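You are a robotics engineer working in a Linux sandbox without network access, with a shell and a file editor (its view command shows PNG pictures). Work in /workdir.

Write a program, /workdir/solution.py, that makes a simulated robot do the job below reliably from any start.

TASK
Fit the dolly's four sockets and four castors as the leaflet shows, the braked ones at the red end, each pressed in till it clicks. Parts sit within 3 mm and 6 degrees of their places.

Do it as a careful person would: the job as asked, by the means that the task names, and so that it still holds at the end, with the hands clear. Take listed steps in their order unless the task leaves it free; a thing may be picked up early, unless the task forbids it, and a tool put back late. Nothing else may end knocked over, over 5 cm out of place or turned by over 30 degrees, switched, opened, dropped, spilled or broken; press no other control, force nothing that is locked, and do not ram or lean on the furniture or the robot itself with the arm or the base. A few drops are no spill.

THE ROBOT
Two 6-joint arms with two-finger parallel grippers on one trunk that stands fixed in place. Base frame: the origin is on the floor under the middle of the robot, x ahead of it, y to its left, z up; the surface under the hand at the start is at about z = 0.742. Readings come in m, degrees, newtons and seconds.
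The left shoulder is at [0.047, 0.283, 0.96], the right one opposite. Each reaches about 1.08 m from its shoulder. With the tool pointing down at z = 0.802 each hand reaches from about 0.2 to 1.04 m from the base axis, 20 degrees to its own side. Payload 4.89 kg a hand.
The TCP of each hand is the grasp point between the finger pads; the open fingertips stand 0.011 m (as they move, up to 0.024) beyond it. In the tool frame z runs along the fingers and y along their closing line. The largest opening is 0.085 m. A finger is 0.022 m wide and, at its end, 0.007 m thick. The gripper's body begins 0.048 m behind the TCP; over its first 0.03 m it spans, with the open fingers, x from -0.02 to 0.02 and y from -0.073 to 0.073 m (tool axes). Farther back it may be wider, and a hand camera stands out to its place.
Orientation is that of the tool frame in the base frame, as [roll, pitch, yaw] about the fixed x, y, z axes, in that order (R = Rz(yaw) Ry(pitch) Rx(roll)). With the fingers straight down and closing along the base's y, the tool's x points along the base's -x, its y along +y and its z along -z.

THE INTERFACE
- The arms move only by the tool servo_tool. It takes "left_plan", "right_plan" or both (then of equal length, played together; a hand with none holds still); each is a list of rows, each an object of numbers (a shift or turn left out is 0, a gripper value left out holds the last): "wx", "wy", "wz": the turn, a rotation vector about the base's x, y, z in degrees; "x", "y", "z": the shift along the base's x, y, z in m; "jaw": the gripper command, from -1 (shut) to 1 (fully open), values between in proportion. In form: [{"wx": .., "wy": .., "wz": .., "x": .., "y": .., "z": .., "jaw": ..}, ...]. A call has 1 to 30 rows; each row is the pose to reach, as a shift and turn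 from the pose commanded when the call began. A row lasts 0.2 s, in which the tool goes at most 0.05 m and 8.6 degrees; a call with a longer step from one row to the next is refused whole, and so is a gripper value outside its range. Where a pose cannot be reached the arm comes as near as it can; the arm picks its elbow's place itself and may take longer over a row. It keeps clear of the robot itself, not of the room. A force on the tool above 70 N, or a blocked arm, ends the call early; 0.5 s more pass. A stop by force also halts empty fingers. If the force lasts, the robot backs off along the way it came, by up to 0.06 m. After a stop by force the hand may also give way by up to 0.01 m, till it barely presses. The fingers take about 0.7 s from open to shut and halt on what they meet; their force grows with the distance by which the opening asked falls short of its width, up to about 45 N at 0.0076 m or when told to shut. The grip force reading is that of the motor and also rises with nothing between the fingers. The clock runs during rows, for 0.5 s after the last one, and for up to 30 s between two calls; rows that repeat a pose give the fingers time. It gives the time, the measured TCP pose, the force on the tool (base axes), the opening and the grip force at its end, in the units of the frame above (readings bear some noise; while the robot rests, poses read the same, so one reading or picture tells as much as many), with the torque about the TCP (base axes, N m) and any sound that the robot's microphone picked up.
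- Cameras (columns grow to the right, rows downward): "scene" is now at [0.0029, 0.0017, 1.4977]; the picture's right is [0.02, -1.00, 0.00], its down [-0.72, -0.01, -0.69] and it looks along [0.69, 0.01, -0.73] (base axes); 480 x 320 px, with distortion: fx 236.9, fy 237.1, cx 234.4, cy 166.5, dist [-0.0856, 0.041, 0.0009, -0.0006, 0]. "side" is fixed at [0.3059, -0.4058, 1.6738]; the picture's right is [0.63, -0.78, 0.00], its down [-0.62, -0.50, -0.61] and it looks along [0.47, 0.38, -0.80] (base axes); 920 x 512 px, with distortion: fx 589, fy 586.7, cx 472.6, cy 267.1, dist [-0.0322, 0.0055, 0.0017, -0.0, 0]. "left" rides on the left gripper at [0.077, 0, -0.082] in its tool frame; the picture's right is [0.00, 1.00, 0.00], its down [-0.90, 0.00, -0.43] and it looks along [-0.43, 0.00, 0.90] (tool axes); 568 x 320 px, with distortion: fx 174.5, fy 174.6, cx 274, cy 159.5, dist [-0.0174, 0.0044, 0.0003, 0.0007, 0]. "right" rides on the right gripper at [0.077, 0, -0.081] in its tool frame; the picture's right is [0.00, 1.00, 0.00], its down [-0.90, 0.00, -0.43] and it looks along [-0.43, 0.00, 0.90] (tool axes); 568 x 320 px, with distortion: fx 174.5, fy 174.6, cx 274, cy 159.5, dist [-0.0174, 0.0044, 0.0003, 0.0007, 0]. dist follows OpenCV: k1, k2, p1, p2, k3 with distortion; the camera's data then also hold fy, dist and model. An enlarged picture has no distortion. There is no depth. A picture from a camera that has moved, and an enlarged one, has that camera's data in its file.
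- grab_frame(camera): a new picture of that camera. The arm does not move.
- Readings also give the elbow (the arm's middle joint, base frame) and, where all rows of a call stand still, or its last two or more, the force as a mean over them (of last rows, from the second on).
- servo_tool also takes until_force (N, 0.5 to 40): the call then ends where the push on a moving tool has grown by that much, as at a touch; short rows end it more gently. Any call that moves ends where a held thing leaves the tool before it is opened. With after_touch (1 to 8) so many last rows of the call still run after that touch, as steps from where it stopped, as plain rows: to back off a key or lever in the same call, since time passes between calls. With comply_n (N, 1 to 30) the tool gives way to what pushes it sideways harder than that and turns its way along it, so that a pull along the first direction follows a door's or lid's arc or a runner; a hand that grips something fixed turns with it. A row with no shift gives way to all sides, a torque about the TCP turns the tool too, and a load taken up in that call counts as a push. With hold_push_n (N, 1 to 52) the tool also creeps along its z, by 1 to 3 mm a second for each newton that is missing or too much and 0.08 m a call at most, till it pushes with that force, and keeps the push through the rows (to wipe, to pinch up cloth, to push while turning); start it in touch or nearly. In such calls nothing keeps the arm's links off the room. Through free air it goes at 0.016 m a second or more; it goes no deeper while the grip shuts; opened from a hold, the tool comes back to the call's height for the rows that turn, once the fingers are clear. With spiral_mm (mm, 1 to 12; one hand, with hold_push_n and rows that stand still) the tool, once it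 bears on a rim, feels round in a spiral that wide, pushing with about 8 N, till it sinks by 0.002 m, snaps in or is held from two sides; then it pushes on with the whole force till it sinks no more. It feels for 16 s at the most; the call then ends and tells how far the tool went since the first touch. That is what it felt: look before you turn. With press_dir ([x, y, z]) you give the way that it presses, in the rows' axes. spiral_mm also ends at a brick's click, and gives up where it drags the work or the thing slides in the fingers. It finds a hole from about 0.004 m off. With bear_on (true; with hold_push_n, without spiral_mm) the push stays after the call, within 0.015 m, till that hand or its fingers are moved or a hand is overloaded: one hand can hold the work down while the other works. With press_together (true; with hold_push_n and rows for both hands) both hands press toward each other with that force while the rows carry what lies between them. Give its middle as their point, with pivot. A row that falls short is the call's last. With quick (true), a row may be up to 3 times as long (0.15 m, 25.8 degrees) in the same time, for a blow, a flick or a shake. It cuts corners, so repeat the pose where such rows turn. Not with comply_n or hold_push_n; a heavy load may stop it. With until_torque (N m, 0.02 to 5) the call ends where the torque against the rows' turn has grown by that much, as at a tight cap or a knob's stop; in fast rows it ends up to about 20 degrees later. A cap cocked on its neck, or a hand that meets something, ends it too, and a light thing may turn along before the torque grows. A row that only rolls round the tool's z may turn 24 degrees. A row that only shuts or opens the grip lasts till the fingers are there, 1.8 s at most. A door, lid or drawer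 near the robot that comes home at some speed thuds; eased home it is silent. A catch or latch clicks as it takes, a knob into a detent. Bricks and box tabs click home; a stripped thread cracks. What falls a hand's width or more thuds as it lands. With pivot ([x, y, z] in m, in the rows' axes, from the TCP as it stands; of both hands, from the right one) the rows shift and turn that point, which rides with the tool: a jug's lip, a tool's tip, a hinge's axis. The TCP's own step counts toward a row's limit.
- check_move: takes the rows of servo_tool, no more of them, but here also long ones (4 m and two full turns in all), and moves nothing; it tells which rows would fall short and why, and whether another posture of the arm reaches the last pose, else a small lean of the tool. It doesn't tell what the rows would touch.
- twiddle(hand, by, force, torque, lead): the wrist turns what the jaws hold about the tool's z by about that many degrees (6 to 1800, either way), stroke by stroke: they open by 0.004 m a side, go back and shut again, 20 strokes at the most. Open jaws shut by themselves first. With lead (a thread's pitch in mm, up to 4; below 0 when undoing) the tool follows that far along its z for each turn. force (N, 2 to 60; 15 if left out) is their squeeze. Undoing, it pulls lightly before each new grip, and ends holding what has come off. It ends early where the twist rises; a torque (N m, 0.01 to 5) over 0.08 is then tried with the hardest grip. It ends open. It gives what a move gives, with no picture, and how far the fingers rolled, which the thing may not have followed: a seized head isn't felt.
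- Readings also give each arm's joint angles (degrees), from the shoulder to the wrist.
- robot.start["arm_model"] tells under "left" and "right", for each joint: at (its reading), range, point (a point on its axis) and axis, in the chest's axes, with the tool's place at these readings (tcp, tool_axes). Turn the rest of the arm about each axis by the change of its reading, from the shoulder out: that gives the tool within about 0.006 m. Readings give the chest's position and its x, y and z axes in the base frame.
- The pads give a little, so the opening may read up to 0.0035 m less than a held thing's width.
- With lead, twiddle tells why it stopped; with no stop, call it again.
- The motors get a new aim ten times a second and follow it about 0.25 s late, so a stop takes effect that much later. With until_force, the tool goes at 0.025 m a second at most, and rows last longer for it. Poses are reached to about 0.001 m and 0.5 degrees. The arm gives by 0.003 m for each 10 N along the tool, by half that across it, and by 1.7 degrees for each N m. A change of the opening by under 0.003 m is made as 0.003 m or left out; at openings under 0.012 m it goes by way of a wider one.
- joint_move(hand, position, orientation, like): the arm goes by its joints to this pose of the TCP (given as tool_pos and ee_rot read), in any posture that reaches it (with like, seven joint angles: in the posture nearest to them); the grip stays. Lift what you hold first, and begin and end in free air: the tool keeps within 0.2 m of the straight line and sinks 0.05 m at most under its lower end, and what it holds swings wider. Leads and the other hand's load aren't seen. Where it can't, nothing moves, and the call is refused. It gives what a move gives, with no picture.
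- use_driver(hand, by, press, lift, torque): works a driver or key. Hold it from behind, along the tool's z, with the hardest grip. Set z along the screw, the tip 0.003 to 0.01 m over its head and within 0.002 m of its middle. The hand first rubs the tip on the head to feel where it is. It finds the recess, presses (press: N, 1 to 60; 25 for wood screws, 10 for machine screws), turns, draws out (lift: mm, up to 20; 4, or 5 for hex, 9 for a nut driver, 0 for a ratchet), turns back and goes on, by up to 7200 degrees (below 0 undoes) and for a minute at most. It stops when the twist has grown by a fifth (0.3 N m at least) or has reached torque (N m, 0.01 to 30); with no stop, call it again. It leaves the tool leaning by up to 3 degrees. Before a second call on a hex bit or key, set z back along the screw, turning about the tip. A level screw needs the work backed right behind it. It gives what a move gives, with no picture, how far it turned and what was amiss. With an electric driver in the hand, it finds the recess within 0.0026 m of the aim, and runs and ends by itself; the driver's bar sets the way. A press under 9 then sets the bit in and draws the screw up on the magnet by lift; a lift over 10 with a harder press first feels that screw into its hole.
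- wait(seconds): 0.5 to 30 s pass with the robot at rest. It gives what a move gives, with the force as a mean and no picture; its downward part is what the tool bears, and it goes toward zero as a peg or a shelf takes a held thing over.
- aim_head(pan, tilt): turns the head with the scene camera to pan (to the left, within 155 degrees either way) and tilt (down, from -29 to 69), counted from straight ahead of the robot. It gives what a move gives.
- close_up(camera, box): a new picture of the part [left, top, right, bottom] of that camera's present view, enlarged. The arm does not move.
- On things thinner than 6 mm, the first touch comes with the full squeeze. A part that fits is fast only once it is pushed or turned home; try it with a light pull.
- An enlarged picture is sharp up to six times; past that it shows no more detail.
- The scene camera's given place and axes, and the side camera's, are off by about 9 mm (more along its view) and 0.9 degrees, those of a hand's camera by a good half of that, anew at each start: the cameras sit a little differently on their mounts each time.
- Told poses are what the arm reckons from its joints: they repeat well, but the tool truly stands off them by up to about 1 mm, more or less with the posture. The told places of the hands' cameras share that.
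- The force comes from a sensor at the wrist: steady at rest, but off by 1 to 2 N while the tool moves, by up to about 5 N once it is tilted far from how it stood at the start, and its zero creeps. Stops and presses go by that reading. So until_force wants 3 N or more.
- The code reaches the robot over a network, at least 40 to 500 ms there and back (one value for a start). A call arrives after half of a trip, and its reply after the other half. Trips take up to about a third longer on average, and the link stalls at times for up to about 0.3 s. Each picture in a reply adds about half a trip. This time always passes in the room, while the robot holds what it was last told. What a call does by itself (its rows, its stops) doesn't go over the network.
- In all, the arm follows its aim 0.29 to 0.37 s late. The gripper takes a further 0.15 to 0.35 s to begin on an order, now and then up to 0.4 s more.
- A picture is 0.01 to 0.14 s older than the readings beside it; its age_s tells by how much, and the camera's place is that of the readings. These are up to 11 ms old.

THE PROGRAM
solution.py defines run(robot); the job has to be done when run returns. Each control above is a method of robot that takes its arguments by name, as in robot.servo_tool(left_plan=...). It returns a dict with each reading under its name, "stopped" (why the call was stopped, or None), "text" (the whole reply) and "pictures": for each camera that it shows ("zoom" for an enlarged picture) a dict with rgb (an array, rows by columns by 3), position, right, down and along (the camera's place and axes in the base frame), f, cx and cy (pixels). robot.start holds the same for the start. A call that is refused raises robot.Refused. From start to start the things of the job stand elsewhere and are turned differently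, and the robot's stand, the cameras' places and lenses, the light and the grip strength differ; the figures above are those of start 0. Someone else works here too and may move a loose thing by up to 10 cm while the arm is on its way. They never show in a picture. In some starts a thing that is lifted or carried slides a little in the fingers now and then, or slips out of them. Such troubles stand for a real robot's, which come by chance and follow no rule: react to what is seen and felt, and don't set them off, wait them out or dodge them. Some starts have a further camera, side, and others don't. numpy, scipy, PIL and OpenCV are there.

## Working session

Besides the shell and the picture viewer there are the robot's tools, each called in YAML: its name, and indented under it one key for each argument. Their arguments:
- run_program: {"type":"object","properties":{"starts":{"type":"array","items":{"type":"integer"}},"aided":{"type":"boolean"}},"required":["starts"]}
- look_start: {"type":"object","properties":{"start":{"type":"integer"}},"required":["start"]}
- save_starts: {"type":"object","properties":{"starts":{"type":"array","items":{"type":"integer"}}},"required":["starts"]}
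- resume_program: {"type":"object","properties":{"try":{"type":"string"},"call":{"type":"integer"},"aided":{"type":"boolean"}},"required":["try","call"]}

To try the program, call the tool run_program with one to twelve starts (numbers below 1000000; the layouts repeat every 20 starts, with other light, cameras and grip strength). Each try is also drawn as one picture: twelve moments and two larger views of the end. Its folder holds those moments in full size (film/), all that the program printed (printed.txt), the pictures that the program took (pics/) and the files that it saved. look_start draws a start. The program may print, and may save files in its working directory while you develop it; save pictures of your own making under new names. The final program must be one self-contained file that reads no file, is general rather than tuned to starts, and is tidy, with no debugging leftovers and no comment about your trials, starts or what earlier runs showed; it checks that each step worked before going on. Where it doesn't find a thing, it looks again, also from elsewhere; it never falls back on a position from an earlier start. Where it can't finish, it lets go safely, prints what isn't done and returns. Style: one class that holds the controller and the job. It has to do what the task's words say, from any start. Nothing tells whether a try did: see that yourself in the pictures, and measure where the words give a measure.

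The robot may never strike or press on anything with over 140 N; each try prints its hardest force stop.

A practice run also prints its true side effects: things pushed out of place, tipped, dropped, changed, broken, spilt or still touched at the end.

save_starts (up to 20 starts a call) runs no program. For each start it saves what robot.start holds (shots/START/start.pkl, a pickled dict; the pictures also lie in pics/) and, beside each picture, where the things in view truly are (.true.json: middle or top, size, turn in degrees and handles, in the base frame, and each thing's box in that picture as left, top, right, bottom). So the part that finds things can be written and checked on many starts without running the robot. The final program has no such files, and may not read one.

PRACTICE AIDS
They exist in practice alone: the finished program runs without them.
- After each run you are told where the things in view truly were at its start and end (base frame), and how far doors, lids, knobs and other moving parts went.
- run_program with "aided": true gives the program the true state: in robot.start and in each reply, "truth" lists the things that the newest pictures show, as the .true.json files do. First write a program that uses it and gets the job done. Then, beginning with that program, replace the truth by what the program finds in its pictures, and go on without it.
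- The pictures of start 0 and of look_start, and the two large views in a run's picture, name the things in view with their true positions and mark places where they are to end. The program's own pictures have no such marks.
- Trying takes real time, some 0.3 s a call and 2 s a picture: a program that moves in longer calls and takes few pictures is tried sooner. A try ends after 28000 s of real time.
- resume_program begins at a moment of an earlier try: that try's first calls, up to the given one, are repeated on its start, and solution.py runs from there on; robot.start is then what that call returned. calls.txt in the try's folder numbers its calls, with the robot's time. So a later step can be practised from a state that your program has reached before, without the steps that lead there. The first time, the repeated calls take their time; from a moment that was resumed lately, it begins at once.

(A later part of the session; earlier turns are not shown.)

```bash
cd /workdir; cat > summ.py <<'E'
import json,glob,pickle
for s in range(20):
    th={}
    for f in glob.glob(f'shots/{s}/pics/*.true.json'):
        for t in json.load(open(f))['things']:
            th[(t['name'],tuple(t['centre']))]=t
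    st=pickle.load(open(f'shots/{s}/start.pkl','rb'))
    print('START',s,list(st['pictures']),st['left_tool_pos'],st['right_tool_pos'],st['chest position'],st['head pan, tilt'], st['pictures']['left']['f'],st['pictures']['scene']['f'],st['pictures']['scene']['rgb'].shape,st['pictures']['left']['rgb'].shape)
    for k in sorted(th):
        t=th[k]; print('   ',t['name'],t['centre'],t['size'],t['yaw'],t['tilt'],t['foot_top_z'],{a:b for a,b in t.items() if a not in('name','centre','size','yaw','tilt','foot_top_z','box')} or '')
E
python3 summ.py
```

```text
START 0 ['scene', 'right', 'left', 'side'] [0.5698, 0.2389, 1.0534] [0.5815, -0.2801, 1.0377] [-0.0, 0.0, 0.96] [1.1, 46.5] 174.5 236.9 (320, 480, 3) (320, 568, 3)
    braked castor [0.741, -0.232, 0.789] [0.072, 0.032, 0.082] -88.0 3 [0.746, 0.832] 
    braked castor [0.903, -0.429, 0.756] [0.072, 0.032, 0.082] 72.0 90 [0.738, 0.775] 
    castor holder [0.794, -0.254, 0.754] [0.17, 0.19, 0.024] -88.0 0 [0.742, 0.766] 
    castor socket [0.756, 0.25, 0.758] [0.028, 0.028, 0.032] 127.0 0 [0.742, 0.774] 
    castor socket [0.757, 0.428, 0.758] [0.028, 0.028, 0.032] -34.0 0 [0.742, 0.774] 
    castor socket [0.818, 0.44, 0.758] [0.028, 0.028, 0.032] 110.0 0 [0.742, 0.774] 
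    castor socket [0.888, 0.279, 0.758] [0.028, 0.028, 0.032] -102.0 0 [0.742, 0.774] 
    dolly board [0.782, 0.033, 0.763] [0.34, 0.25, 0.042] -96.0 0 [0.742, 0.784] 
    plain castor [0.583, -0.219, 0.757] [0.058, 0.032, 0.082] 15.0 92 [0.739, 0.775] 
    plain castor [0.844, -0.221, 0.789] [0.058, 0.032, 0.082] -88.0 0 [0.748, 0.83] 
    socket holder [0.725, 0.329, 0.756] [0.13, 0.13, 0.028] -86.0 0 [0.742, 0.77] 
START 1 ['scene', 'right', 'left', 'side'] [0.7087, 0.3599, 0.9908] [0.5431, -0.1377, 1.0499] [0.0, 0.0001, 0.9599] [0.1, 45.7] 174.5 234.9 (320, 480, 3) (320, 568, 3)
    braked castor [0.69, -0.155, 0.789] [0.072, 0.032, 0.082] -107.0 3 [0.746, 0.832] 
    braked castor [0.953, -0.288, 0.756] [0.072, 0.032, 0.082] 77.0 90 [0.738, 0.775] 
    castor holder [0.733, -0.193, 0.754] [0.17, 0.19, 0.024] -107.0 0 [0.742, 0.766] 
    castor socket [0.659, 0.434, 0.758] [0.028, 0.028, 0.032] 144.0 0 [0.742, 0.774] 
    castor socket [0.672, 0.496, 0.758] [0.028, 0.028, 0.032] -103.0 0 [0.742, 0.774] 
    castor socket [0.794, 0.314, 0.773] [0.028, 0.028, 0.032] -150.0 0 [0.757, 0.789] 
    castor socket [0.86, 0.459, 0.758] [0.028, 0.028, 0.032] 5.0 0 [0.742, 0.774] 
    dolly board [0.714, 0.087, 0.763] [0.34, 0.25, 0.042] 169.0 0 [0.742, 0.784] 
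    plain castor [0.572, -0.35, 0.757] [0.058, 0.032, 0.082] -162.0 92 [0.739, 0.775] 
    plain castor [0.792, -0.177, 0.789] [0.058, 0.032, 0.082] -107.0 0 [0.748, 0.83] 
    socket holder [0.793, 0.377, 0.756] [0.13, 0.13, 0.028] -85.0 0 [0.742, 0.77] 
START 2 ['scene', 'right', 'left', 'side'] [0.6153, 0.2281, 1.0337] [0.5846, -0.3507, 0.9881] [0.0001, -0.0, 0.9601] [-9.6, 52.1] 174.5 224.9 (320, 480, 3) (320, 568, 3)
    braked castor [0.531, -0.283, 0.757] [0.072, 0.032, 0.082] 158.0 92 [0.739, 0.775] 
    braked castor [0.608, -0.506, 0.756] [0.072, 0.032, 0.082] -158.0 90 [0.738, 0.775] 
    castor holder [0.68, -0.315, 0.754] [0.17, 0.19, 0.024] -90.0 0 [0.742, 0.766] 
    castor socket [0.592, 0.24, 0.773] [0.028, 0.028, 0.032] -95.0 0 [0.757, 0.789] 
    castor socket [0.672, 0.389, 0.758] [0.028, 0.028, 0.032] 129.0 0 [0.742, 0.774] 
    castor socket [0.767, 0.372, 0.758] [0.028, 0.028, 0.032] -57.0 0 [0.742, 0.774] 
    castor socket [0.798, 0.31, 0.758] [0.028, 0.028, 0.032] 35.0 0 [0.742, 0.774] 
    dolly board [0.585, -0.016, 0.763] [0.34, 0.25, 0.042] -75.0 0 [0.742, 0.784] 
    plain castor [0.502, -0.393, 0.757] [0.058, 0.032, 0.082] -8.0 92 [0.739, 0.775] 
    plain castor [0.732, -0.283, 0.789] [0.058, 0.032, 0.082] -90.0 0 [0.748, 0.83] 
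    socket holder [0.629, 0.271, 0.756] [0.13, 0.13, 0.028] -95.0 0 [0.742, 0.77] 
START 3 ['scene', 'right', 'left', 'side'] [0.6528, 0.2277, 1.0723] [0.6512, -0.2233, 1.0448] [-0.0, 0.0002, 0.9601] [2.8, 48.6] 174.5 263.9 (320, 480, 3) (320, 568, 3)
    braked castor [0.693, -0.158, 0.757] [0.072, 0.032, 0.082] -154.0 92 [0.739, 0.775] 
    braked castor [0.77, -0.398, 0.756] [0.072, 0.032, 0.082] 101.0 90 [0.738, 0.775] 
    castor holder [0.774, -0.275, 0.754] [0.17, 0.19, 0.024] -91.0 0 [0.742, 0.766] 
    castor socket [0.564, 0.435, 0.758] [0.028, 0.028, 0.032] 42.0 0 [0.742, 0.774] 
    castor socket [0.686, 0.307, 0.773] [0.028, 0.028, 0.032] -140.0 0 [0.757, 0.789] 
    castor socket [0.767, 0.296, 0.773] [0.028, 0.028, 0.032] -83.0 0 [0.757, 0.789] 
    castor socket [0.787, 0.368, 0.773] [0.028, 0.028, 0.032] 52.0 0 [0.757, 0.789] 
    dolly board [0.674, 0.043, 0.763] [0.34, 0.25, 0.042] 14.0 0 [0.742, 0.784] 
    dolly leaflet [1.001, 0.08, 0.875] [0.42, 0.193, 0.265] -87.0 0 [0.742, 1.007] 
    plain castor [0.655, -0.259, 0.757] [0.058, 0.032, 0.082] -22.0 92 [0.739, 0.775] 
    plain castor [0.892, -0.241, 0.757] [0.058, 0.032, 0.082] 155.0 92 [0.739, 0.775] 
    socket holder [0.729, 0.326, 0.756] [0.13, 0.13, 0.028] -83.0 0 [0.742, 0.77] 
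START 4 ['scene', 'right', 'left', 'side'] [0.5166, 0.2174, 1.0601] [0.5446, -0.2424, 1.015] [-0.0001, 0.0001, 0.96] [-8.3, 45.5] 174.5 222.4 (320, 480, 3) (320, 568, 3)
    braked castor [0.724, -0.225, 0.756] [0.072, 0.032, 0.082] 172.0 90 [0.738, 0.775] 
    braked castor [0.758, -0.455, 0.756] [0.072, 0.032, 0.082] -80.0 90 [0.738, 0.775] 
    castor holder [0.862, -0.28, 0.754] [0.17, 0.19, 0.024] -81.0 0 [0.742, 0.766] 
    castor socket [0.682, 0.196, 0.758] [0.028, 0.028, 0.032] 168.0 0 [0.742, 0.774] 
    castor socket [0.691, 0.313, 0.758] [0.028, 0.028, 0.032] -156.0 0 [0.742, 0.774] 
    castor socket [0.874, 0.186, 0.773] [0.028, 0.028, 0.032] -73.0 0 [0.757, 0.789] 
    castor socket [0.923, 0.257, 0.773] [0.028, 0.028, 0.032] -104.0 0 [0.757, 0.789] 
    dolly board [0.837, -0.012, 0.763] [0.34, 0.25, 0.042] -177.0 0 [0.742, 0.784] 
    plain castor [0.586, -0.255, 0.757] [0.058, 0.032, 0.082] 121.0 92 [0.739, 0.775] 
    plain castor [0.902, -0.162, 0.758] [0.058, 0.032, 0.082] -66.0 87 [0.733, 0.782] 
START 5 ['scene', 'right', 'left', 'side'] [0.6298, 0.4007, 1.0091] [0.5446, -0.1314, 1.0102] [-0.0001, 0.0001, 0.9601] [8.3, 48.9] 174.5 196.8 (320, 480, 3) (320, 568, 3)
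    braked castor [0.509, -0.064, 0.756] [0.072, 0.032, 0.082] -18.0 90 [0.738, 0.775] 
    braked castor [0.611, -0.196, 0.772] [0.072, 0.032, 0.082] 85.0 25 [0.719, 0.825] 
    castor holder [0.785, -0.179, 0.754] [0.17, 0.19, 0.024] -80.0 0 [0.742, 0.766] 
    castor socket [0.606, 0.353, 0.773] [0.028, 0.028, 0.032] 61.0 0 [0.757, 0.789] 
    castor socket [0.622, 0.456, 0.773] [0.028, 0.028, 0.032] -93.0 0 [0.757, 0.789] 
    castor socket [0.672, 0.472, 0.758] [0.028, 0.028, 0.032] -126.0 0 [0.742, 0.774] 
    castor socket [0.829, 0.358, 0.758] [0.028, 0.028, 0.032] -62.0 0 [0.742, 0.774] 
    dolly board [0.762, 0.122, 0.763] [0.34, 0.25, 0.042] 90.0 0 [0.742, 0.784] 
    plain castor [0.744, -0.246, 0.789] [0.058, 0.032, 0.082] -80.0 0 [0.748, 0.83] 
    plain castor [0.831, -0.139, 0.789] [0.058, 0.032, 0.082] -80.0 0 [0.748, 0.83] 
    socket holder [0.666, 0.387, 0.756] [0.13, 0.13, 0.028] -99.0 0 [0.742, 0.77] 
START 6 ['scene', 'right', 'left', 'side'] [0.4981, 0.257, 1.0733] [0.6292, -0.1817, 1.0665] [0.0001, 0.0001, 0.9601] [0.4, 45.3] 174.5 233.9 (320, 480, 3) (320, 568, 3)
    braked castor [0.736, -0.125, 0.789] [0.072, 0.032, 0.082] -153.0 6 [0.745, 0.833] 
    braked castor [1.013, -0.294, 0.756] [0.072, 0.032, 0.082] -99.0 90 [0.738, 0.775] 
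    castor holder [0.755, -0.21, 0.754] [0.17, 0.19, 0.024] -88.0 0 [0.742, 0.766] 
    castor socket [0.663, 0.424, 0.758] [0.028, 0.028, 0.032] 70.0 0 [0.742, 0.774] 
    castor socket [0.74, 0.373, 0.773] [0.028, 0.028, 0.032] -17.0 0 [0.757, 0.789] 
    castor socket [0.785, 0.504, 0.758] [0.028, 0.028, 0.032] 104.0 0 [0.742, 0.774] 
    castor socket [0.854, 0.397, 0.773] [0.028, 0.028, 0.032] -111.0 0 [0.757, 0.789] 
    dolly board [0.768, 0.105, 0.763] [0.34, 0.25, 0.042] -26.0 0 [0.742, 0.784] 
    plain castor [0.758, -0.35, 0.757] [0.058, 0.032, 0.082] -86.0 92 [0.739, 0.775] 
    plain castor [0.946, -0.175, 0.757] [0.058, 0.032, 0.082] -21.0 92 [0.739, 0.775] 
START 7 ['scene', 'right', 'left', 'side'] [0.6283, 0.2229, 1.0259] [0.6716, -0.2893, 1.0819] [0.0, 0.0001, 0.9599] [-2.9, 45.6] 174.5 203.3 (320, 480, 3) (320, 568, 3)
    braked castor [0.696, -0.301, 0.789] [0.072, 0.032, 0.082] -72.0 3 [0.746, 0.832] 
    braked castor [0.89, -0.323, 0.757] [0.072, 0.032, 0.082] -97.0 92 [0.739, 0.775] 
    castor holder [0.753, -0.307, 0.754] [0.17, 0.19, 0.024] -72.0 0 [0.742, 0.766] 
    castor socket [0.687, 0.422, 0.758] [0.028, 0.028, 0.032] -73.0 0 [0.742, 0.774] 
    castor socket [0.697, 0.271, 0.773] [0.028, 0.028, 0.032] 83.0 0 [0.757, 0.789] 
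    castor socket [0.789, 0.431, 0.758] [0.028, 0.028, 0.032] -83.0 0 [0.742, 0.774] 
    castor socket [0.803, 0.334, 0.753] [0.028, 0.028, 0.032] 125.0 78 [0.733, 0.773] 
    dolly board [0.76, 0.039, 0.763] [0.34, 0.25, 0.042] -70.0 0 [0.742, 0.784] 
    plain castor [0.642, -0.462, 0.757] [0.058, 0.032, 0.082] -88.0 92 [0.739, 0.775] 
    plain castor [0.826, -0.241, 0.789] [0.058, 0.032, 0.082] 159.0 0 [0.748, 0.83] 
    socket holder [0.72, 0.335, 0.756] [0.13, 0.13, 0.028] -90.0 0 [0.742, 0.77] 
START 8 ['scene', 'right', 'left', 'side'] [0.5316, 0.1777, 1.0887] [0.5822, -0.2614, 1.0426] [-0.0002, 0.0003, 0.9599] [-2.9, 46.5] 174.5 250.6 (320, 480, 3) (320, 568, 3)
    braked castor [0.572, -0.271, 0.756] [0.072, 0.032, 0.082] 127.0 90 [0.738, 0.775] 
    braked castor [0.888, -0.48, 0.756] [0.072, 0.032, 0.082] 111.0 90 [0.738, 0.775] 
    castor holder [0.73, -0.315, 0.754] [0.17, 0.19, 0.024] -90.0 0 [0.742, 0.766] 
    castor socket [0.606, 0.291, 0.758] [0.028, 0.028, 0.032] 130.0 0 [0.742, 0.774] 
    castor socket [0.655, 0.38, 0.758] [0.028, 0.028, 0.032] 144.0 0 [0.742, 0.774] 
    castor socket [0.805, 0.357, 0.758] [0.028, 0.028, 0.032] -173.0 0 [0.742, 0.774] 
    castor socket [0.813, 0.208, 0.773] [0.028, 0.028, 0.032] 164.0 0 [0.757, 0.789] 
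    dolly board [0.707, -0.017, 0.763] [0.34, 0.25, 0.042] -99.0 0 [0.742, 0.784] 
    plain castor [0.578, -0.411, 0.757] [0.058, 0.032, 0.082] -168.0 92 [0.739, 0.775] 
    plain castor [0.852, -0.29, 0.757] [0.058, 0.032, 0.082] 163.0 92 [0.739, 0.775] 
    socket holder [0.759, 0.265, 0.756] [0.13, 0.13, 0.028] -85.0 0 [0.742, 0.77] 
START 9 ['scene', 'right', 'left', 'side'] [0.6716, 0.2026, 1.0249] [0.6852, -0.2456, 0.9956] [0.0001, -0.0001, 0.9599] [0.7, 49.3] 174.5 206.6 (320, 480, 3) (320, 568, 3)
    braked castor [0.606, -0.24, 0.789] [0.072, 0.032, 0.082] -123.0 3 [0.746, 0.832] 
    braked castor [0.847, -0.475, 0.756] [0.072, 0.032, 0.082] -42.0 90 [0.738, 0.775] 
    castor holder [0.637, -0.288, 0.754] [0.17, 0.19, 0.024] -123.0 0 [0.742, 0.766] 
    castor socket [0.621, 0.254, 0.758] [0.028, 0.028, 0.032] -20.0 0 [0.742, 0.774] 
    castor socket [0.676, 0.329, 0.773] [0.028, 0.028, 0.032] -93.0 0 [0.757, 0.789] 
    castor socket [0.74, 0.395, 0.758] [0.028, 0.028, 0.032] 23.0 0 [0.742, 0.774] 
    castor socket [0.812, 0.254, 0.753] [0.028, 0.028, 0.032] 99.0 78 [0.733, 0.773] 
    dolly board [0.641, 0.038, 0.763] [0.34, 0.25, 0.042] 14.0 0 [0.742, 0.784] 
    dolly leaflet [1.003, 0.007, 0.875] [0.42, 0.193, 0.265] -96.0 0 [0.742, 1.007] 
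    plain castor [0.532, -0.349, 0.757] [0.058, 0.032, 0.082] 35.0 92 [0.739, 0.775] 
    plain castor [0.845, -0.329, 0.757] [0.058, 0.032, 0.082] -26.0 92 [0.739, 0.775] 
    socket holder [0.724, 0.29, 0.756] [0.13, 0.13, 0.028] -93.0 0 [0.742, 0.77] 
START 10 ['scene', 'right', 'left', 'side'] [0.6569, 0.2399, 1.0483] [0.5219, -0.3184, 1.0401] [0.0002, 0.0001, 0.9601] [-5.9, 48.5] 174.5 232.8 (320, 480, 3) (320, 568, 3)
    braked castor [0.761, -0.476, 0.789] [0.072, 0.032, 0.082] -110.0 3 [0.746, 0.832] 
    braked castor [0.778, -0.289, 0.756] [0.072, 0.032, 0.082] -45.0 90 [0.738, 0.775] 
    castor holder [0.735, -0.396, 0.754] [0.17, 0.19, 0.024] -110.0 0 [0.742, 0.766] 
    castor socket [0.593, 0.224, 0.758] [0.028, 0.028, 0.032] -172.0 0 [0.742, 0.774] 
    castor socket [0.649, 0.343, 0.758] [0.028, 0.028, 0.032] -77.0 0 [0.742, 0.774] 
    castor socket [0.725, 0.332, 0.758] [0.028, 0.028, 0.032] -108.0 0 [0.742, 0.774] 
    castor socket [0.776, 0.154, 0.754] [0.028, 0.028, 0.032] 91.0 78 [0.732, 0.776] 
    dolly board [0.665, -0.039, 0.763] [0.34, 0.25, 0.042] 20.0 0 [0.742, 0.784] 
    plain castor [0.498, -0.317, 0.757] [0.058, 0.032, 0.082] 137.0 92 [0.739, 0.775] 
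    plain castor [0.833, -0.337, 0.777] [0.058, 0.032, 0.082] -104.0 22 [0.728, 0.826] 
    socket holder [0.67, 0.235, 0.756] [0.13, 0.13, 0.028] -90.0 0 [0.742, 0.77] 
START 11 ['scene', 'right', 'left', 'side'] [0.517, 0.2167, 1.0742] [0.659, -0.2665, 1.0622] [0.0, 0.0, 0.9601] [-0.6, 48.0] 174.5 235.2 (320, 480, 3) (320, 568, 3)
    braked castor [0.55, -0.224, 0.756] [0.072, 0.032, 0.082] -23.0 90 [0.738, 0.775] 
    braked castor [0.705, -0.426, 0.783] [0.072, 0.032, 0.082] 40.0 1 [0.741, 0.825] 
    castor holder [0.653, -0.33, 0.754] [0.17, 0.19, 0.024] -97.0 0 [0.742, 0.766] 
    castor socket [0.63, 0.356, 0.758] [0.028, 0.028, 0.032] -145.0 0 [0.742, 0.774] 
    castor socket [0.706, 0.199, 0.753] [0.028, 0.028, 0.032] -172.0 78 [0.733, 0.773] 
    castor socket [0.762, 0.383, 0.758] [0.028, 0.028, 0.032] 92.0 0 [0.742, 0.774] 
    castor socket [0.81, 0.247, 0.758] [0.028, 0.028, 0.032] -142.0 0 [0.742, 0.774] 
    dolly board [0.771, 0.001, 0.763] [0.34, 0.25, 0.042] -91.0 0 [0.742, 0.784] 
    plain castor [0.594, -0.382, 0.789] [0.058, 0.032, 0.082] -97.0 0 [0.748, 0.83] 
    plain castor [0.873, -0.24, 0.757] [0.058, 0.032, 0.082] -169.0 92 [0.739, 0.775] 
    socket holder [0.72, 0.285, 0.756] [0.13, 0.13, 0.028] -90.0 0 [0.742, 0.77] 
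START 12 ['scene', 'right', 'left', 'side'] [0.5298, 0.1828, 0.9858] [0.6105, -0.34, 1.0949] [0.0, 0.0, 0.9601] [1.2, 51.2] 174.5 222.4 (320, 480, 3) (320, 568, 3)
    braked castor [0.471, -0.192, 0.762] [0.072, 0.032, 0.082] -155.0 105 [0.733, 0.791] 
    braked castor [0.701, -0.265, 0.757] [0.072, 0.032, 0.082] 148.0 91 [0.738, 0.775] 
    castor holder [0.569, -0.284, 0.754] [0.17, 0.19, 0.024] -80.0 0 [0.742, 0.766] 
    castor socket [0.545, 0.334, 0.758] [0.028, 0.028, 0.032] 45.0 180 [0.742, 0.774] 
    castor socket [0.58, 0.27, 0.758] [0.028, 0.028, 0.032] -88.0 0 [0.742, 0.774] 
    castor socket [0.66, 0.257, 0.773] [0.028, 0.028, 0.032] 120.0 0 [0.757, 0.789] 
    castor socket [0.754, 0.307, 0.758] [0.028, 0.028, 0.032] -90.0 0 [0.742, 0.774] 
    dolly board [0.596, 0.03, 0.763] [0.34, 0.25, 0.042] -170.0 0 [0.742, 0.784] 
    plain castor [0.528, -0.35, 0.789] [0.058, 0.032, 0.082] -80.0 0 [0.748, 0.83] 
    plain castor [0.849, -0.213, 0.757] [0.058, 0.032, 0.082] -136.0 92 [0.739, 0.775] 
    socket holder [0.67, 0.285, 0.756] [0.13, 0.13, 0.028] -90.0 0 [0.742, 0.77] 
START 13 ['scene', 'right', 'left', 'side'] [0.5254, 0.1954, 1.0676] [0.6848, -0.2759, 0.9921] [-0.0001, 0.0002, 0.96] [-4.7, 48.0] 174.5 257.4 (320, 480, 3) (320, 568, 3)
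    braked castor [0.57, -0.223, 0.772] [0.072, 0.032, 0.082] 179.0 25 [0.719, 0.825] 
    braked castor [0.793, -0.457, 0.769] [0.072, 0.032, 0.082] 53.0 105 [0.727, 0.811] 
    castor holder [0.747, -0.354, 0.754] [0.17, 0.19, 0.024] -96.0 0 [0.742, 0.766] 
    castor socket [0.536, 0.285, 0.758] [0.028, 0.028, 0.032] -108.0 0 [0.742, 0.774] 
    castor socket [0.589, 0.271, 0.773] [0.028, 0.028, 0.032] -28.0 0 [0.757, 0.789] 
    castor socket [0.648, 0.215, 0.758] [0.028, 0.028, 0.032] 43.0 0 [0.742, 0.774] 
    castor socket [0.717, 0.358, 0.758] [0.028, 0.028, 0.032] -87.0 0 [0.742, 0.774] 
    dolly board [0.695, 0.0, 0.763] [0.34, 0.25, 0.042] -90.0 0 [0.742, 0.784] 
    plain castor [0.471, -0.3, 0.757] [0.058, 0.032, 0.082] 158.0 92 [0.739, 0.775] 
    plain castor [0.906, -0.189, 0.757] [0.058, 0.032, 0.082] 9.0 92 [0.739, 0.775] 
    socket holder [0.656, 0.293, 0.756] [0.13, 0.13, 0.028] -112.0 0 [0.742, 0.77] 
START 14 ['scene', 'right', 'left', 'side'] [0.6032, 0.1998, 1.0345] [0.6832, -0.3604, 0.9866] [-0.0, -0.0001, 0.9601] [-5.8, 44.8] 174.5 201.8 (320, 480, 3) (320, 568, 3)
    braked castor [0.715, -0.322, 0.789] [0.072, 0.032, 0.082] -88.0 3 [0.746, 0.832] 
    braked castor [0.911, -0.424, 0.756] [0.072, 0.032, 0.082] -162.0 90 [0.738, 0.775] 
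    castor holder [0.768, -0.344, 0.754] [0.17, 0.19, 0.024] -88.0 0 [0.742, 0.766] 
    castor socket [0.699, 0.348, 0.758] [0.028, 0.028, 0.032] -96.0 0 [0.742, 0.774] 
    castor socket [0.711, 0.195, 0.773] [0.028, 0.028, 0.032] 53.0 0 [0.757, 0.789] 
    castor socket [0.794, 0.15, 0.773] [0.028, 0.028, 0.032] -7.0 0 [0.757, 0.789] 
    castor socket [0.795, 0.337, 0.758] [0.028, 0.028, 0.032] 66.0 0 [0.742, 0.774] 
    dolly board [0.775, -0.096, 0.763] [0.34, 0.25, 0.042] 4.0 0 [0.742, 0.784] 
    plain castor [0.876, -0.499, 0.757] [0.058, 0.032, 0.082] -94.0 92 [0.739, 0.775] 
    plain castor [0.944, -0.31, 0.757] [0.058, 0.032, 0.082] 4.0 92 [0.739, 0.775] 
    socket holder [0.76, 0.179, 0.756] [0.13, 0.13, 0.028] -125.0 0 [0.742, 0.77] 
START 15 ['scene', 'right', 'left', 'side'] [0.6052, 0.2717, 1.0684] [0.5372, -0.1603, 1.0639] [-0.0001, 0.0001, 0.9599] [10.3, 49.4] 174.5 197.6 (320, 480, 3) (320, 568, 3)
    braked castor [0.619, -0.052, 0.756] [0.072, 0.032, 0.082] 30.0 90 [0.738, 0.775] 
    braked castor [0.852, -0.305, 0.772] [0.072, 0.032, 0.082] 168.0 25 [0.719, 0.825] 
    castor holder [0.73, -0.215, 0.754] [0.17, 0.19, 0.024] -90.0 0 [0.742, 0.766] 
    castor socket [0.556, 0.45, 0.758] [0.028, 0.028, 0.032] 43.0 0 [0.742, 0.774] 
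    castor socket [0.658, 0.358, 0.773] [0.028, 0.028, 0.032] -43.0 0 [0.757, 0.789] 
    castor socket [0.811, 0.354, 0.758] [0.028, 0.028, 0.032] 17.0 0 [0.742, 0.774] 
    castor socket [0.825, 0.447, 0.758] [0.028, 0.028, 0.032] 59.0 0 [0.742, 0.774] 
    dolly board [0.611, 0.143, 0.763] [0.34, 0.25, 0.042] -179.0 0 [0.742, 0.784] 
    plain castor [0.591, -0.263, 0.757] [0.058, 0.032, 0.082] 120.0 92 [0.739, 0.775] 
    plain castor [0.817, -0.053, 0.757] [0.058, 0.032, 0.082] -148.0 92 [0.739, 0.775] 
    socket holder [0.638, 0.413, 0.756] [0.13, 0.13, 0.028] -85.0 0 [0.742, 0.77] 
START 16 ['scene', 'right', 'left', 'side'] [0.6032, 0.2505, 1.0038] [0.6557, -0.3392, 1.0746] [0.0001, -0.0, 0.96] [-2.2, 44.5] 174.5 245.9 (320, 480, 3) (320, 568, 3)
    braked castor [0.841, -0.344, 0.789] [0.072, 0.032, 0.082] -104.0 3 [0.746, 0.832] 
    braked castor [0.907, -0.513, 0.756] [0.072, 0.032, 0.082] 86.0 90 [0.738, 0.775] 
    castor holder [0.886, -0.38, 0.754] [0.17, 0.19, 0.024] -104.0 0 [0.742, 0.766] 
    castor socket [0.694, 0.284, 0.758] [0.028, 0.028, 0.032] -111.0 0 [0.742, 0.774] 
    castor socket [0.771, 0.12, 0.753] [0.028, 0.028, 0.032] 141.0 78 [0.733, 0.773] 
    castor socket [0.841, 0.402, 0.758] [0.028, 0.028, 0.032] 32.0 180 [0.742, 0.774] 
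    castor socket [0.869, 0.212, 0.773] [0.028, 0.028, 0.032] -26.0 0 [0.757, 0.789] 
    dolly board [0.804, -0.056, 0.763] [0.34, 0.25, 0.042] 21.0 0 [0.742, 0.784] 
    plain castor [0.625, -0.328, 0.757] [0.058, 0.032, 0.082] -131.0 92 [0.739, 0.775] 
    plain castor [0.944, -0.362, 0.789] [0.058, 0.032, 0.082] -104.0 0 [0.748, 0.83] 
    socket holder [0.825, 0.264, 0.756] [0.13, 0.13, 0.028] -105.0 0 [0.742, 0.77] 
START 17 ['scene', 'right', 'left', 'side'] [0.5204, 0.2084, 1.0404] [0.5159, -0.2192, 1.0879] [-0.0, 0.0, 0.9601] [-2.0, 48.9] 174.5 267.1 (320, 480, 3) (320, 568, 3)
    braked castor [0.62, -0.211, 0.789] [0.072, 0.032, 0.082] -92.0 3 [0.746, 0.832] 
    braked castor [0.774, -0.444, 0.756] [0.072, 0.032, 0.082] 112.0 90 [0.738, 0.775] 
    castor holder [0.671, -0.236, 0.754] [0.17, 0.19, 0.024] -92.0 0 [0.742, 0.766] 
    castor socket [0.592, 0.33, 0.758] [0.028, 0.028, 0.032] 23.0 0 [0.742, 0.774] 
    castor socket [0.708, 0.297, 0.754] [0.028, 0.028, 0.032] 123.0 78 [0.733, 0.774] 
    castor socket [0.72, 0.463, 0.758] [0.028, 0.028, 0.032] -72.0 0 [0.742, 0.774] 
    castor socket [0.832, 0.309, 0.773] [0.028, 0.028, 0.032] -97.0 0 [0.757, 0.789] 
    dolly board [0.643, 0.056, 0.763] [0.34, 0.25, 0.042] 97.0 0 [0.742, 0.784] 
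    plain castor [0.686, -0.462, 0.757] [0.058, 0.032, 0.082] -103.0 92 [0.739, 0.775] 
    plain castor [0.909, -0.285, 0.757] [0.058, 0.032, 0.082] -40.0 92 [0.739, 0.775] 
    socket holder [0.803, 0.347, 0.756] [0.13, 0.13, 0.028] -97.0 0 [0.742, 0.77] 
START 18 ['scene', 'right', 'left', 'side'] [0.6513, 0.2514, 1.0456] [0.6724, -0.3695, 0.9883] [-0.0, -0.0, 0.9599] [-7.9, 50.2] 174.5 257.2 (320, 480, 3) (320, 568, 3)
    braked castor [0.549, -0.285, 0.788] [0.072, 0.032, 0.082] -150.0 10 [0.741, 0.835] 
    braked castor [0.802, -0.516, 0.756] [0.072, 0.032, 0.082] -59.0 90 [0.738, 0.775] 
    castor holder [0.558, -0.372, 0.754] [0.17, 0.19, 0.024] -117.0 0 [0.742, 0.766] 
    castor socket [0.56, 0.218, 0.758] [0.028, 0.028, 0.032] -92.0 0 [0.742, 0.774] 
    castor socket [0.668, 0.208, 0.758] [0.028, 0.028, 0.032] -7.0 0 [0.742, 0.774] 
    castor socket [0.738, 0.194, 0.773] [0.028, 0.028, 0.032] -147.0 0 [0.757, 0.789] 
    castor socket [0.797, 0.268, 0.773] [0.028, 0.028, 0.032] 90.0 0 [0.757, 0.789] 
    dolly board [0.687, -0.058, 0.763] [0.34, 0.25, 0.042] -92.0 0 [0.742, 0.784] 
    dolly leaflet [0.939, -0.046, 0.875] [0.42, 0.193, 0.265] -88.0 0 [0.742, 1.007] 
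    plain castor [0.435, -0.354, 0.757] [0.058, 0.032, 0.082] -53.0 92 [0.739, 0.775] 
    plain castor [0.619, -0.367, 0.789] [0.058, 0.032, 0.082] -117.0 0 [0.748, 0.83] 
    socket holder [0.729, 0.271, 0.756] [0.13, 0.13, 0.028] -118.0 0 [0.742, 0.77] 
START 19 ['scene', 'right', 'left', 'side'] [0.582, 0.2458, 1.0398] [0.5392, -0.1518, 1.0815] [0.0, 0.0001, 0.96] [3.4, 45.3] 174.5 228.3 (320, 480, 3) (320, 568, 3)
    braked castor [0.744, -0.131, 0.767] [0.072, 0.032, 0.082] 50.0 106 [0.728, 0.805] 
    braked castor [0.836, -0.375, 0.756] [0.072, 0.032, 0.082] -5.0 90 [0.738, 0.775] 
    castor socket [0.685, 0.314, 0.758] [0.028, 0.028, 0.032] -62.0 0 [0.742, 0.774] 
    castor socket [0.722, 0.492, 0.758] [0.028, 0.028, 0.032] -48.0 0 [0.742, 0.774] 
    castor socket [0.847, 0.372, 0.773] [0.028, 0.028, 0.032] -174.0 0 [0.757, 0.789] 
    castor socket [0.906, 0.451, 0.773] [0.028, 0.028, 0.032] -85.0 0 [0.757, 0.789] 
    dolly board [0.748, 0.093, 0.763] [0.34, 0.25, 0.042] -21.0 0 [0.742, 0.784] 
    plain castor [0.625, -0.289, 0.757] [0.058, 0.032, 0.082] 36.0 92 [0.739, 0.775] 
    plain castor [1.018, -0.21, 0.757] [0.058, 0.032, 0.082] 134.0 92 [0.739, 0.775] 
    socket holder [0.896, 0.385, 0.756] [0.13, 0.13, 0.028] -74.0 0 [0.742, 0.77] 
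```

```bash
cd /workdir; mkdir -p tmp; python3 -c "
from PIL import Image
ims=[Image.open(f'shots/{s}/pics/000_scene.png').crop((90,40,390,240)).resize((600,400),Image.LANCZOS) for s in range(20)]
for k in range(2):
    W=Image.new('RGB',(1800,1600))
    for i,im in enumerate(ims[k*10:k*10+10]): W.paste(im,((i%3)*600,(i//3)*400))
    W.save(f'tmp/m{k}.png')
"
```

```text
(no output)
```

View /workdir/tmp/m0.png

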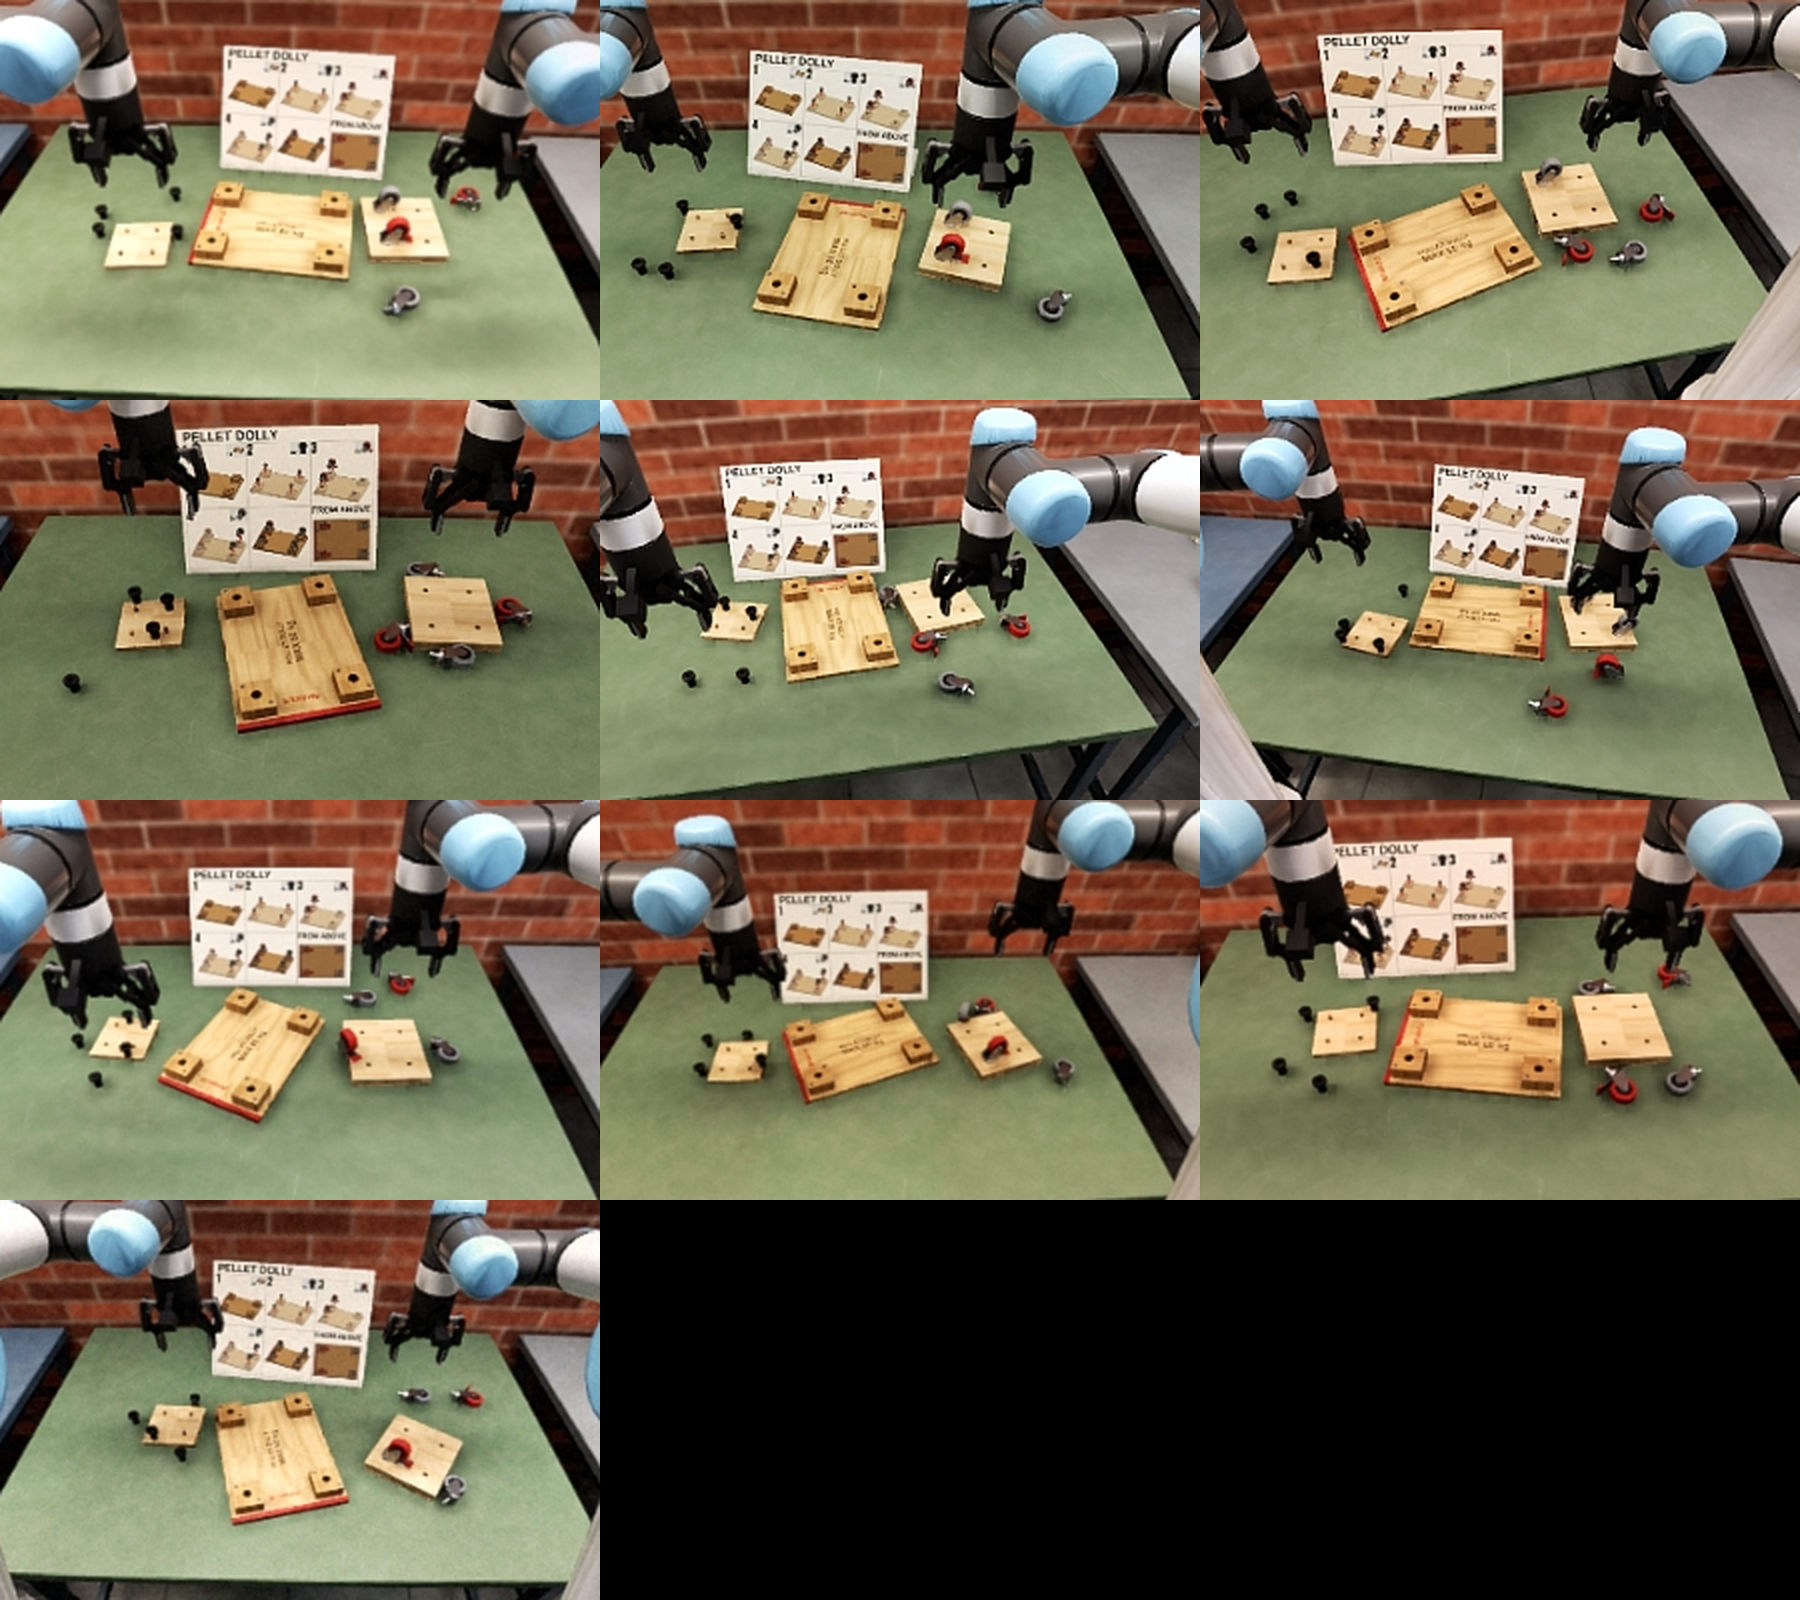

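look_start:
  start: 12

```text
t: 0.0
left_tool_pos: [0.5298, 0.1828, 0.9858]
left_ee_rot: [180.0, 0.0, -179.9]
left_contact_force: [0.0, 0.0, 0.0]
left_ft_torque: [0.0, 0.0, 0.0]
left_grip_width: 0.0851
left_grasp_force: 0.1
left_joint angles: [12.0, 6.5, 0.0, 106.7, 113.2, 90.0, 12.1]
left_elbow: [0.1058, 0.4031, 1.382]
right_tool_pos: [0.6105, -0.34, 1.0949]
right_ee_rot: [180.0, 0.0, 180.0]
right_contact_force: [0.0, 0.0, 0.0]
right_ft_torque: [0.0, 0.0, 0.0]
right_grip_width: 0.0851
right_grasp_force: 0.1
right_joint angles: [-5.6, 6.9, 0.0, 89.8, 96.6, 90.0, -5.7]
right_elbow: [0.1109, -0.4181, 1.382]
chest position: [0.0, 0.0, 0.9601]
chest axes: [[1.0, -0.0002, 0.0], [0.0002, 1.0, 0.0], [0.0, 0.0, 1.0]]
head pan, tilt: [1.2, 51.2]
pictures: runs/002_start12/pics/000_scene.png, runs/002_start12/pics/000_right.png, runs/002_start12/pics/000_left.png, runs/002_start12/pics/000_side.png
```

```bash
cd /workdir; cat > solution.py <<'E'
import numpy as np
def run(robot):
    s=robot.start
    print([m for m in dir(robot) if not m.startswith('_')])
    r=robot.close_up(camera='scene',box=[195,55,295,135]); print(r['text']); print({k:(v if k!='rgb' else v.shape) for k,v in r['pictures']['zoom'].items()})
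    r=robot.close_up(camera='scene',box=[195,55,245,100])
    r=robot.close_up(camera='scene',box=[240,55,295,100])
    r=robot.close_up(camera='scene',box=[195,90,245,135])
    r=robot.close_up(camera='scene',box=[240,90,295,135])
    r=robot.close_up(camera='scene',box=[130,125,210,185])
    r=robot.close_up(camera='scene',box=[260,125,340,205])
    r=robot.close_up(camera='side',box=[470,50,710,260]); print({k:(v if k!='rgb' else v.shape) for k,v in r['pictures']['zoom'].items()})
    r=robot.close_up(camera='side',box=[270,160,430,290])
    r=robot.close_up(camera='side',box=[660,350,750,420])
    r=robot.close_up(camera='side',box=[445,420,535,490])
    r=robot.close_up(camera='right',box=[260,85,350,145]); print({k:(v if k!='rgb' else v.shape) for k,v in r['pictures']['zoom'].items()})
    r=robot.grab_frame(camera='right'); print(r['text'], r['pictures'].keys())
    r=robot.servo_tool(right_plan=[{'z':-0.02}]); print(r['text'], r['pictures'].keys(), r.keys())
    print(r.get('truth'))
E
```

```text
(no output)
```

run_program:
  starts: [0]
  aided: true

```text
start 0: the program ran to its end; ended at 6 s after 14 calls; force stops 0; side effects: none; picture: runs/003_start0/film.png
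truly, at the start (base frame, m): dolly board middle [0.782, 0.033, 0.763], turned -96.0 degrees; castor socket middle [0.757, 0.428, 0.758], turned -34.0 degrees; castor socket middle [0.818, 0.44, 0.758], turned 110.0 degrees; castor socket middle [0.756, 0.25, 0.758], turned 127.0 degrees; castor socket middle [0.888, 0.279, 0.758], turned -102.0 degrees; braked castor middle [0.741, -0.232, 0.789], turned -88.0 degrees; braked castor middle [0.903, -0.429, 0.756], turned 72.0 degrees; plain castor middle [0.844, -0.221, 0.789], turned -88.0 degrees; plain castor middle [0.583, -0.219, 0.757], turned 15.0 degrees; socket holder middle [0.725, 0.329, 0.756], turned -86.0 degrees; castor holder middle [0.794, -0.254, 0.754], turned -88.0 degrees
truly, at the end (base frame, m): dolly board middle [0.782, 0.033, 0.763], turned -96.0 degrees; castor socket middle [0.757, 0.428, 0.758], turned -34.0 degrees; castor socket middle [0.818, 0.44, 0.758], turned 110.0 degrees; castor socket middle [0.756, 0.25, 0.758], turned 127.0 degrees; castor socket middle [0.888, 0.279, 0.758], turned -102.0 degrees; braked castor middle [0.741, -0.232, 0.789], turned -88.0 degrees; braked castor middle [0.903, -0.429, 0.756], turned 72.0 degrees; plain castor middle [0.844, -0.221, 0.789], turned -88.0 degrees; plain castor middle [0.583, -0.219, 0.757], turned 15.0 degrees; castor holder middle [0.794, -0.254, 0.754], turned -88.0 degrees; socket holder middle [0.725, 0.329, 0.756], turned -86.0 degrees
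80.0, 0.0, -180.0]
right_contact_force: [0.7, 0.3, 0.4]
right_ft_torque: [-0.04, 0.1, 0.01]
right_grip_width: 0.0851
right_grasp_force: 0.0
right_joint angles: [0.6, 6.8, 0.0, 101.3, 108.1, 90.0, 0.7]
right_elbow: [0.111, -0.4119, 1.382]
right joints allow a turn about the tool's z of: [170.0, -170.0]
chest position: [-0.0, 0.0, 0.96]
chest axes: [[1.0, 0.0, 0.0], [0.0, 1.0, 0.0], [0.0, 0.0, 1.0]]
head pan, tilt: [1.1, 46.5] dict_keys([]) dict_keys(['stopped', 'text', 't', 'left_tool_pos', 'left_ee_rot', 'left_contact_force', 'left_ft_torque', 'left_grip_width', 'left_grasp_force', 'left_joint angles', 'left_elbow', 'right_tool_pos', 'right_ee_rot', 'right_contact_force', 'right_ft_torque', 'right_grip_width', 'right_grasp_force', 'right_joint angles', 'right_elbow', "right joints allow a turn about the tool's z of", 'chest position', 'chest axes', 'head pan, tilt', 'truth', 'pictures'])
[{'name': 'dolly board', 'centre': [0.782, 0.033, 0.763], 'size': [0.34, 0.25, 0.042], 'yaw': -96.0, 'tilt': 0, 'foot_top_z': [0.742, 0.784]}, {'name': 'castor socket', 'centre': [0.757, 0.428, 0.758], 'size': [0.028, 0.028, 0.032], 'yaw': -34.0, 'tilt': 0, 'foot_top_z': [0.742, 0.774]}, {'name': 'castor socket', 'centre': [0.818, 0.44, 0.758], 'size': [0.028, 0.028, 0.032], 'yaw': 110.0, 'tilt': 0, 'foot_top_z': [0.742, 0.774]}, {'name': 'castor socket', 'centre': [0.756, 0.25, 0.758], 'size': [0.028, 0.028, 0.032], 'yaw': 127.0, 'tilt': 0, 'foot_top_z': [0.742, 0.774]}, {'name': 'castor socket', 'centre': [0.888, 0.279, 0.758], 'size': [0.028, 0.028, 0.032], 'yaw': -102.0, 'tilt': 0, 'foot_top_z': [0.742, 0.774]}, {'name': 'braked castor', 'centre': [0.741, -0.232, 0.789], 'size': [0.072, 0.032, 0.082], 'yaw': -88.0, 'tilt': 3, 'foot_top_z': [0.746, 0.832]}, {'name': 'braked castor', 'centre':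 [0.903, -0.429, 0.756], 'size': [0.072, 0.032, 0.082], 'yaw': 72.0, 'tilt': 90, 'foot_top_z': [0.738, 0.775]}, {'name': 'plain castor', 'centre': [0.844, -0.221, 0.789], 'size': [0.058, 0.032, 0.082], 'yaw': -88.0, 'tilt': 0, 'foot_top_z': [0.748, 0.83]}, {'name': 'plain castor', 'centre': [0.583, -0.219, 0.757], 'size': [0.058, 0.032, 0.082], 'yaw': 15.0, 'tilt': 92, 'foot_top_z': [0.739, 0.775]}, {'name': 'castor holder', 'centre': [0.794, -0.254, 0.754], 'size': [0.17, 0.19, 0.024], 'yaw': -88.0, 'tilt': 0, 'foot_top_z': [0.742, 0.766]}, {'name': 'socket holder', 'centre': [0.725, 0.329, 0.756], 'size': [0.13, 0.13, 0.028], 'yaw': -86.0, 'tilt': 0, 'foot_top_z': [0.742, 0.77]}]
```

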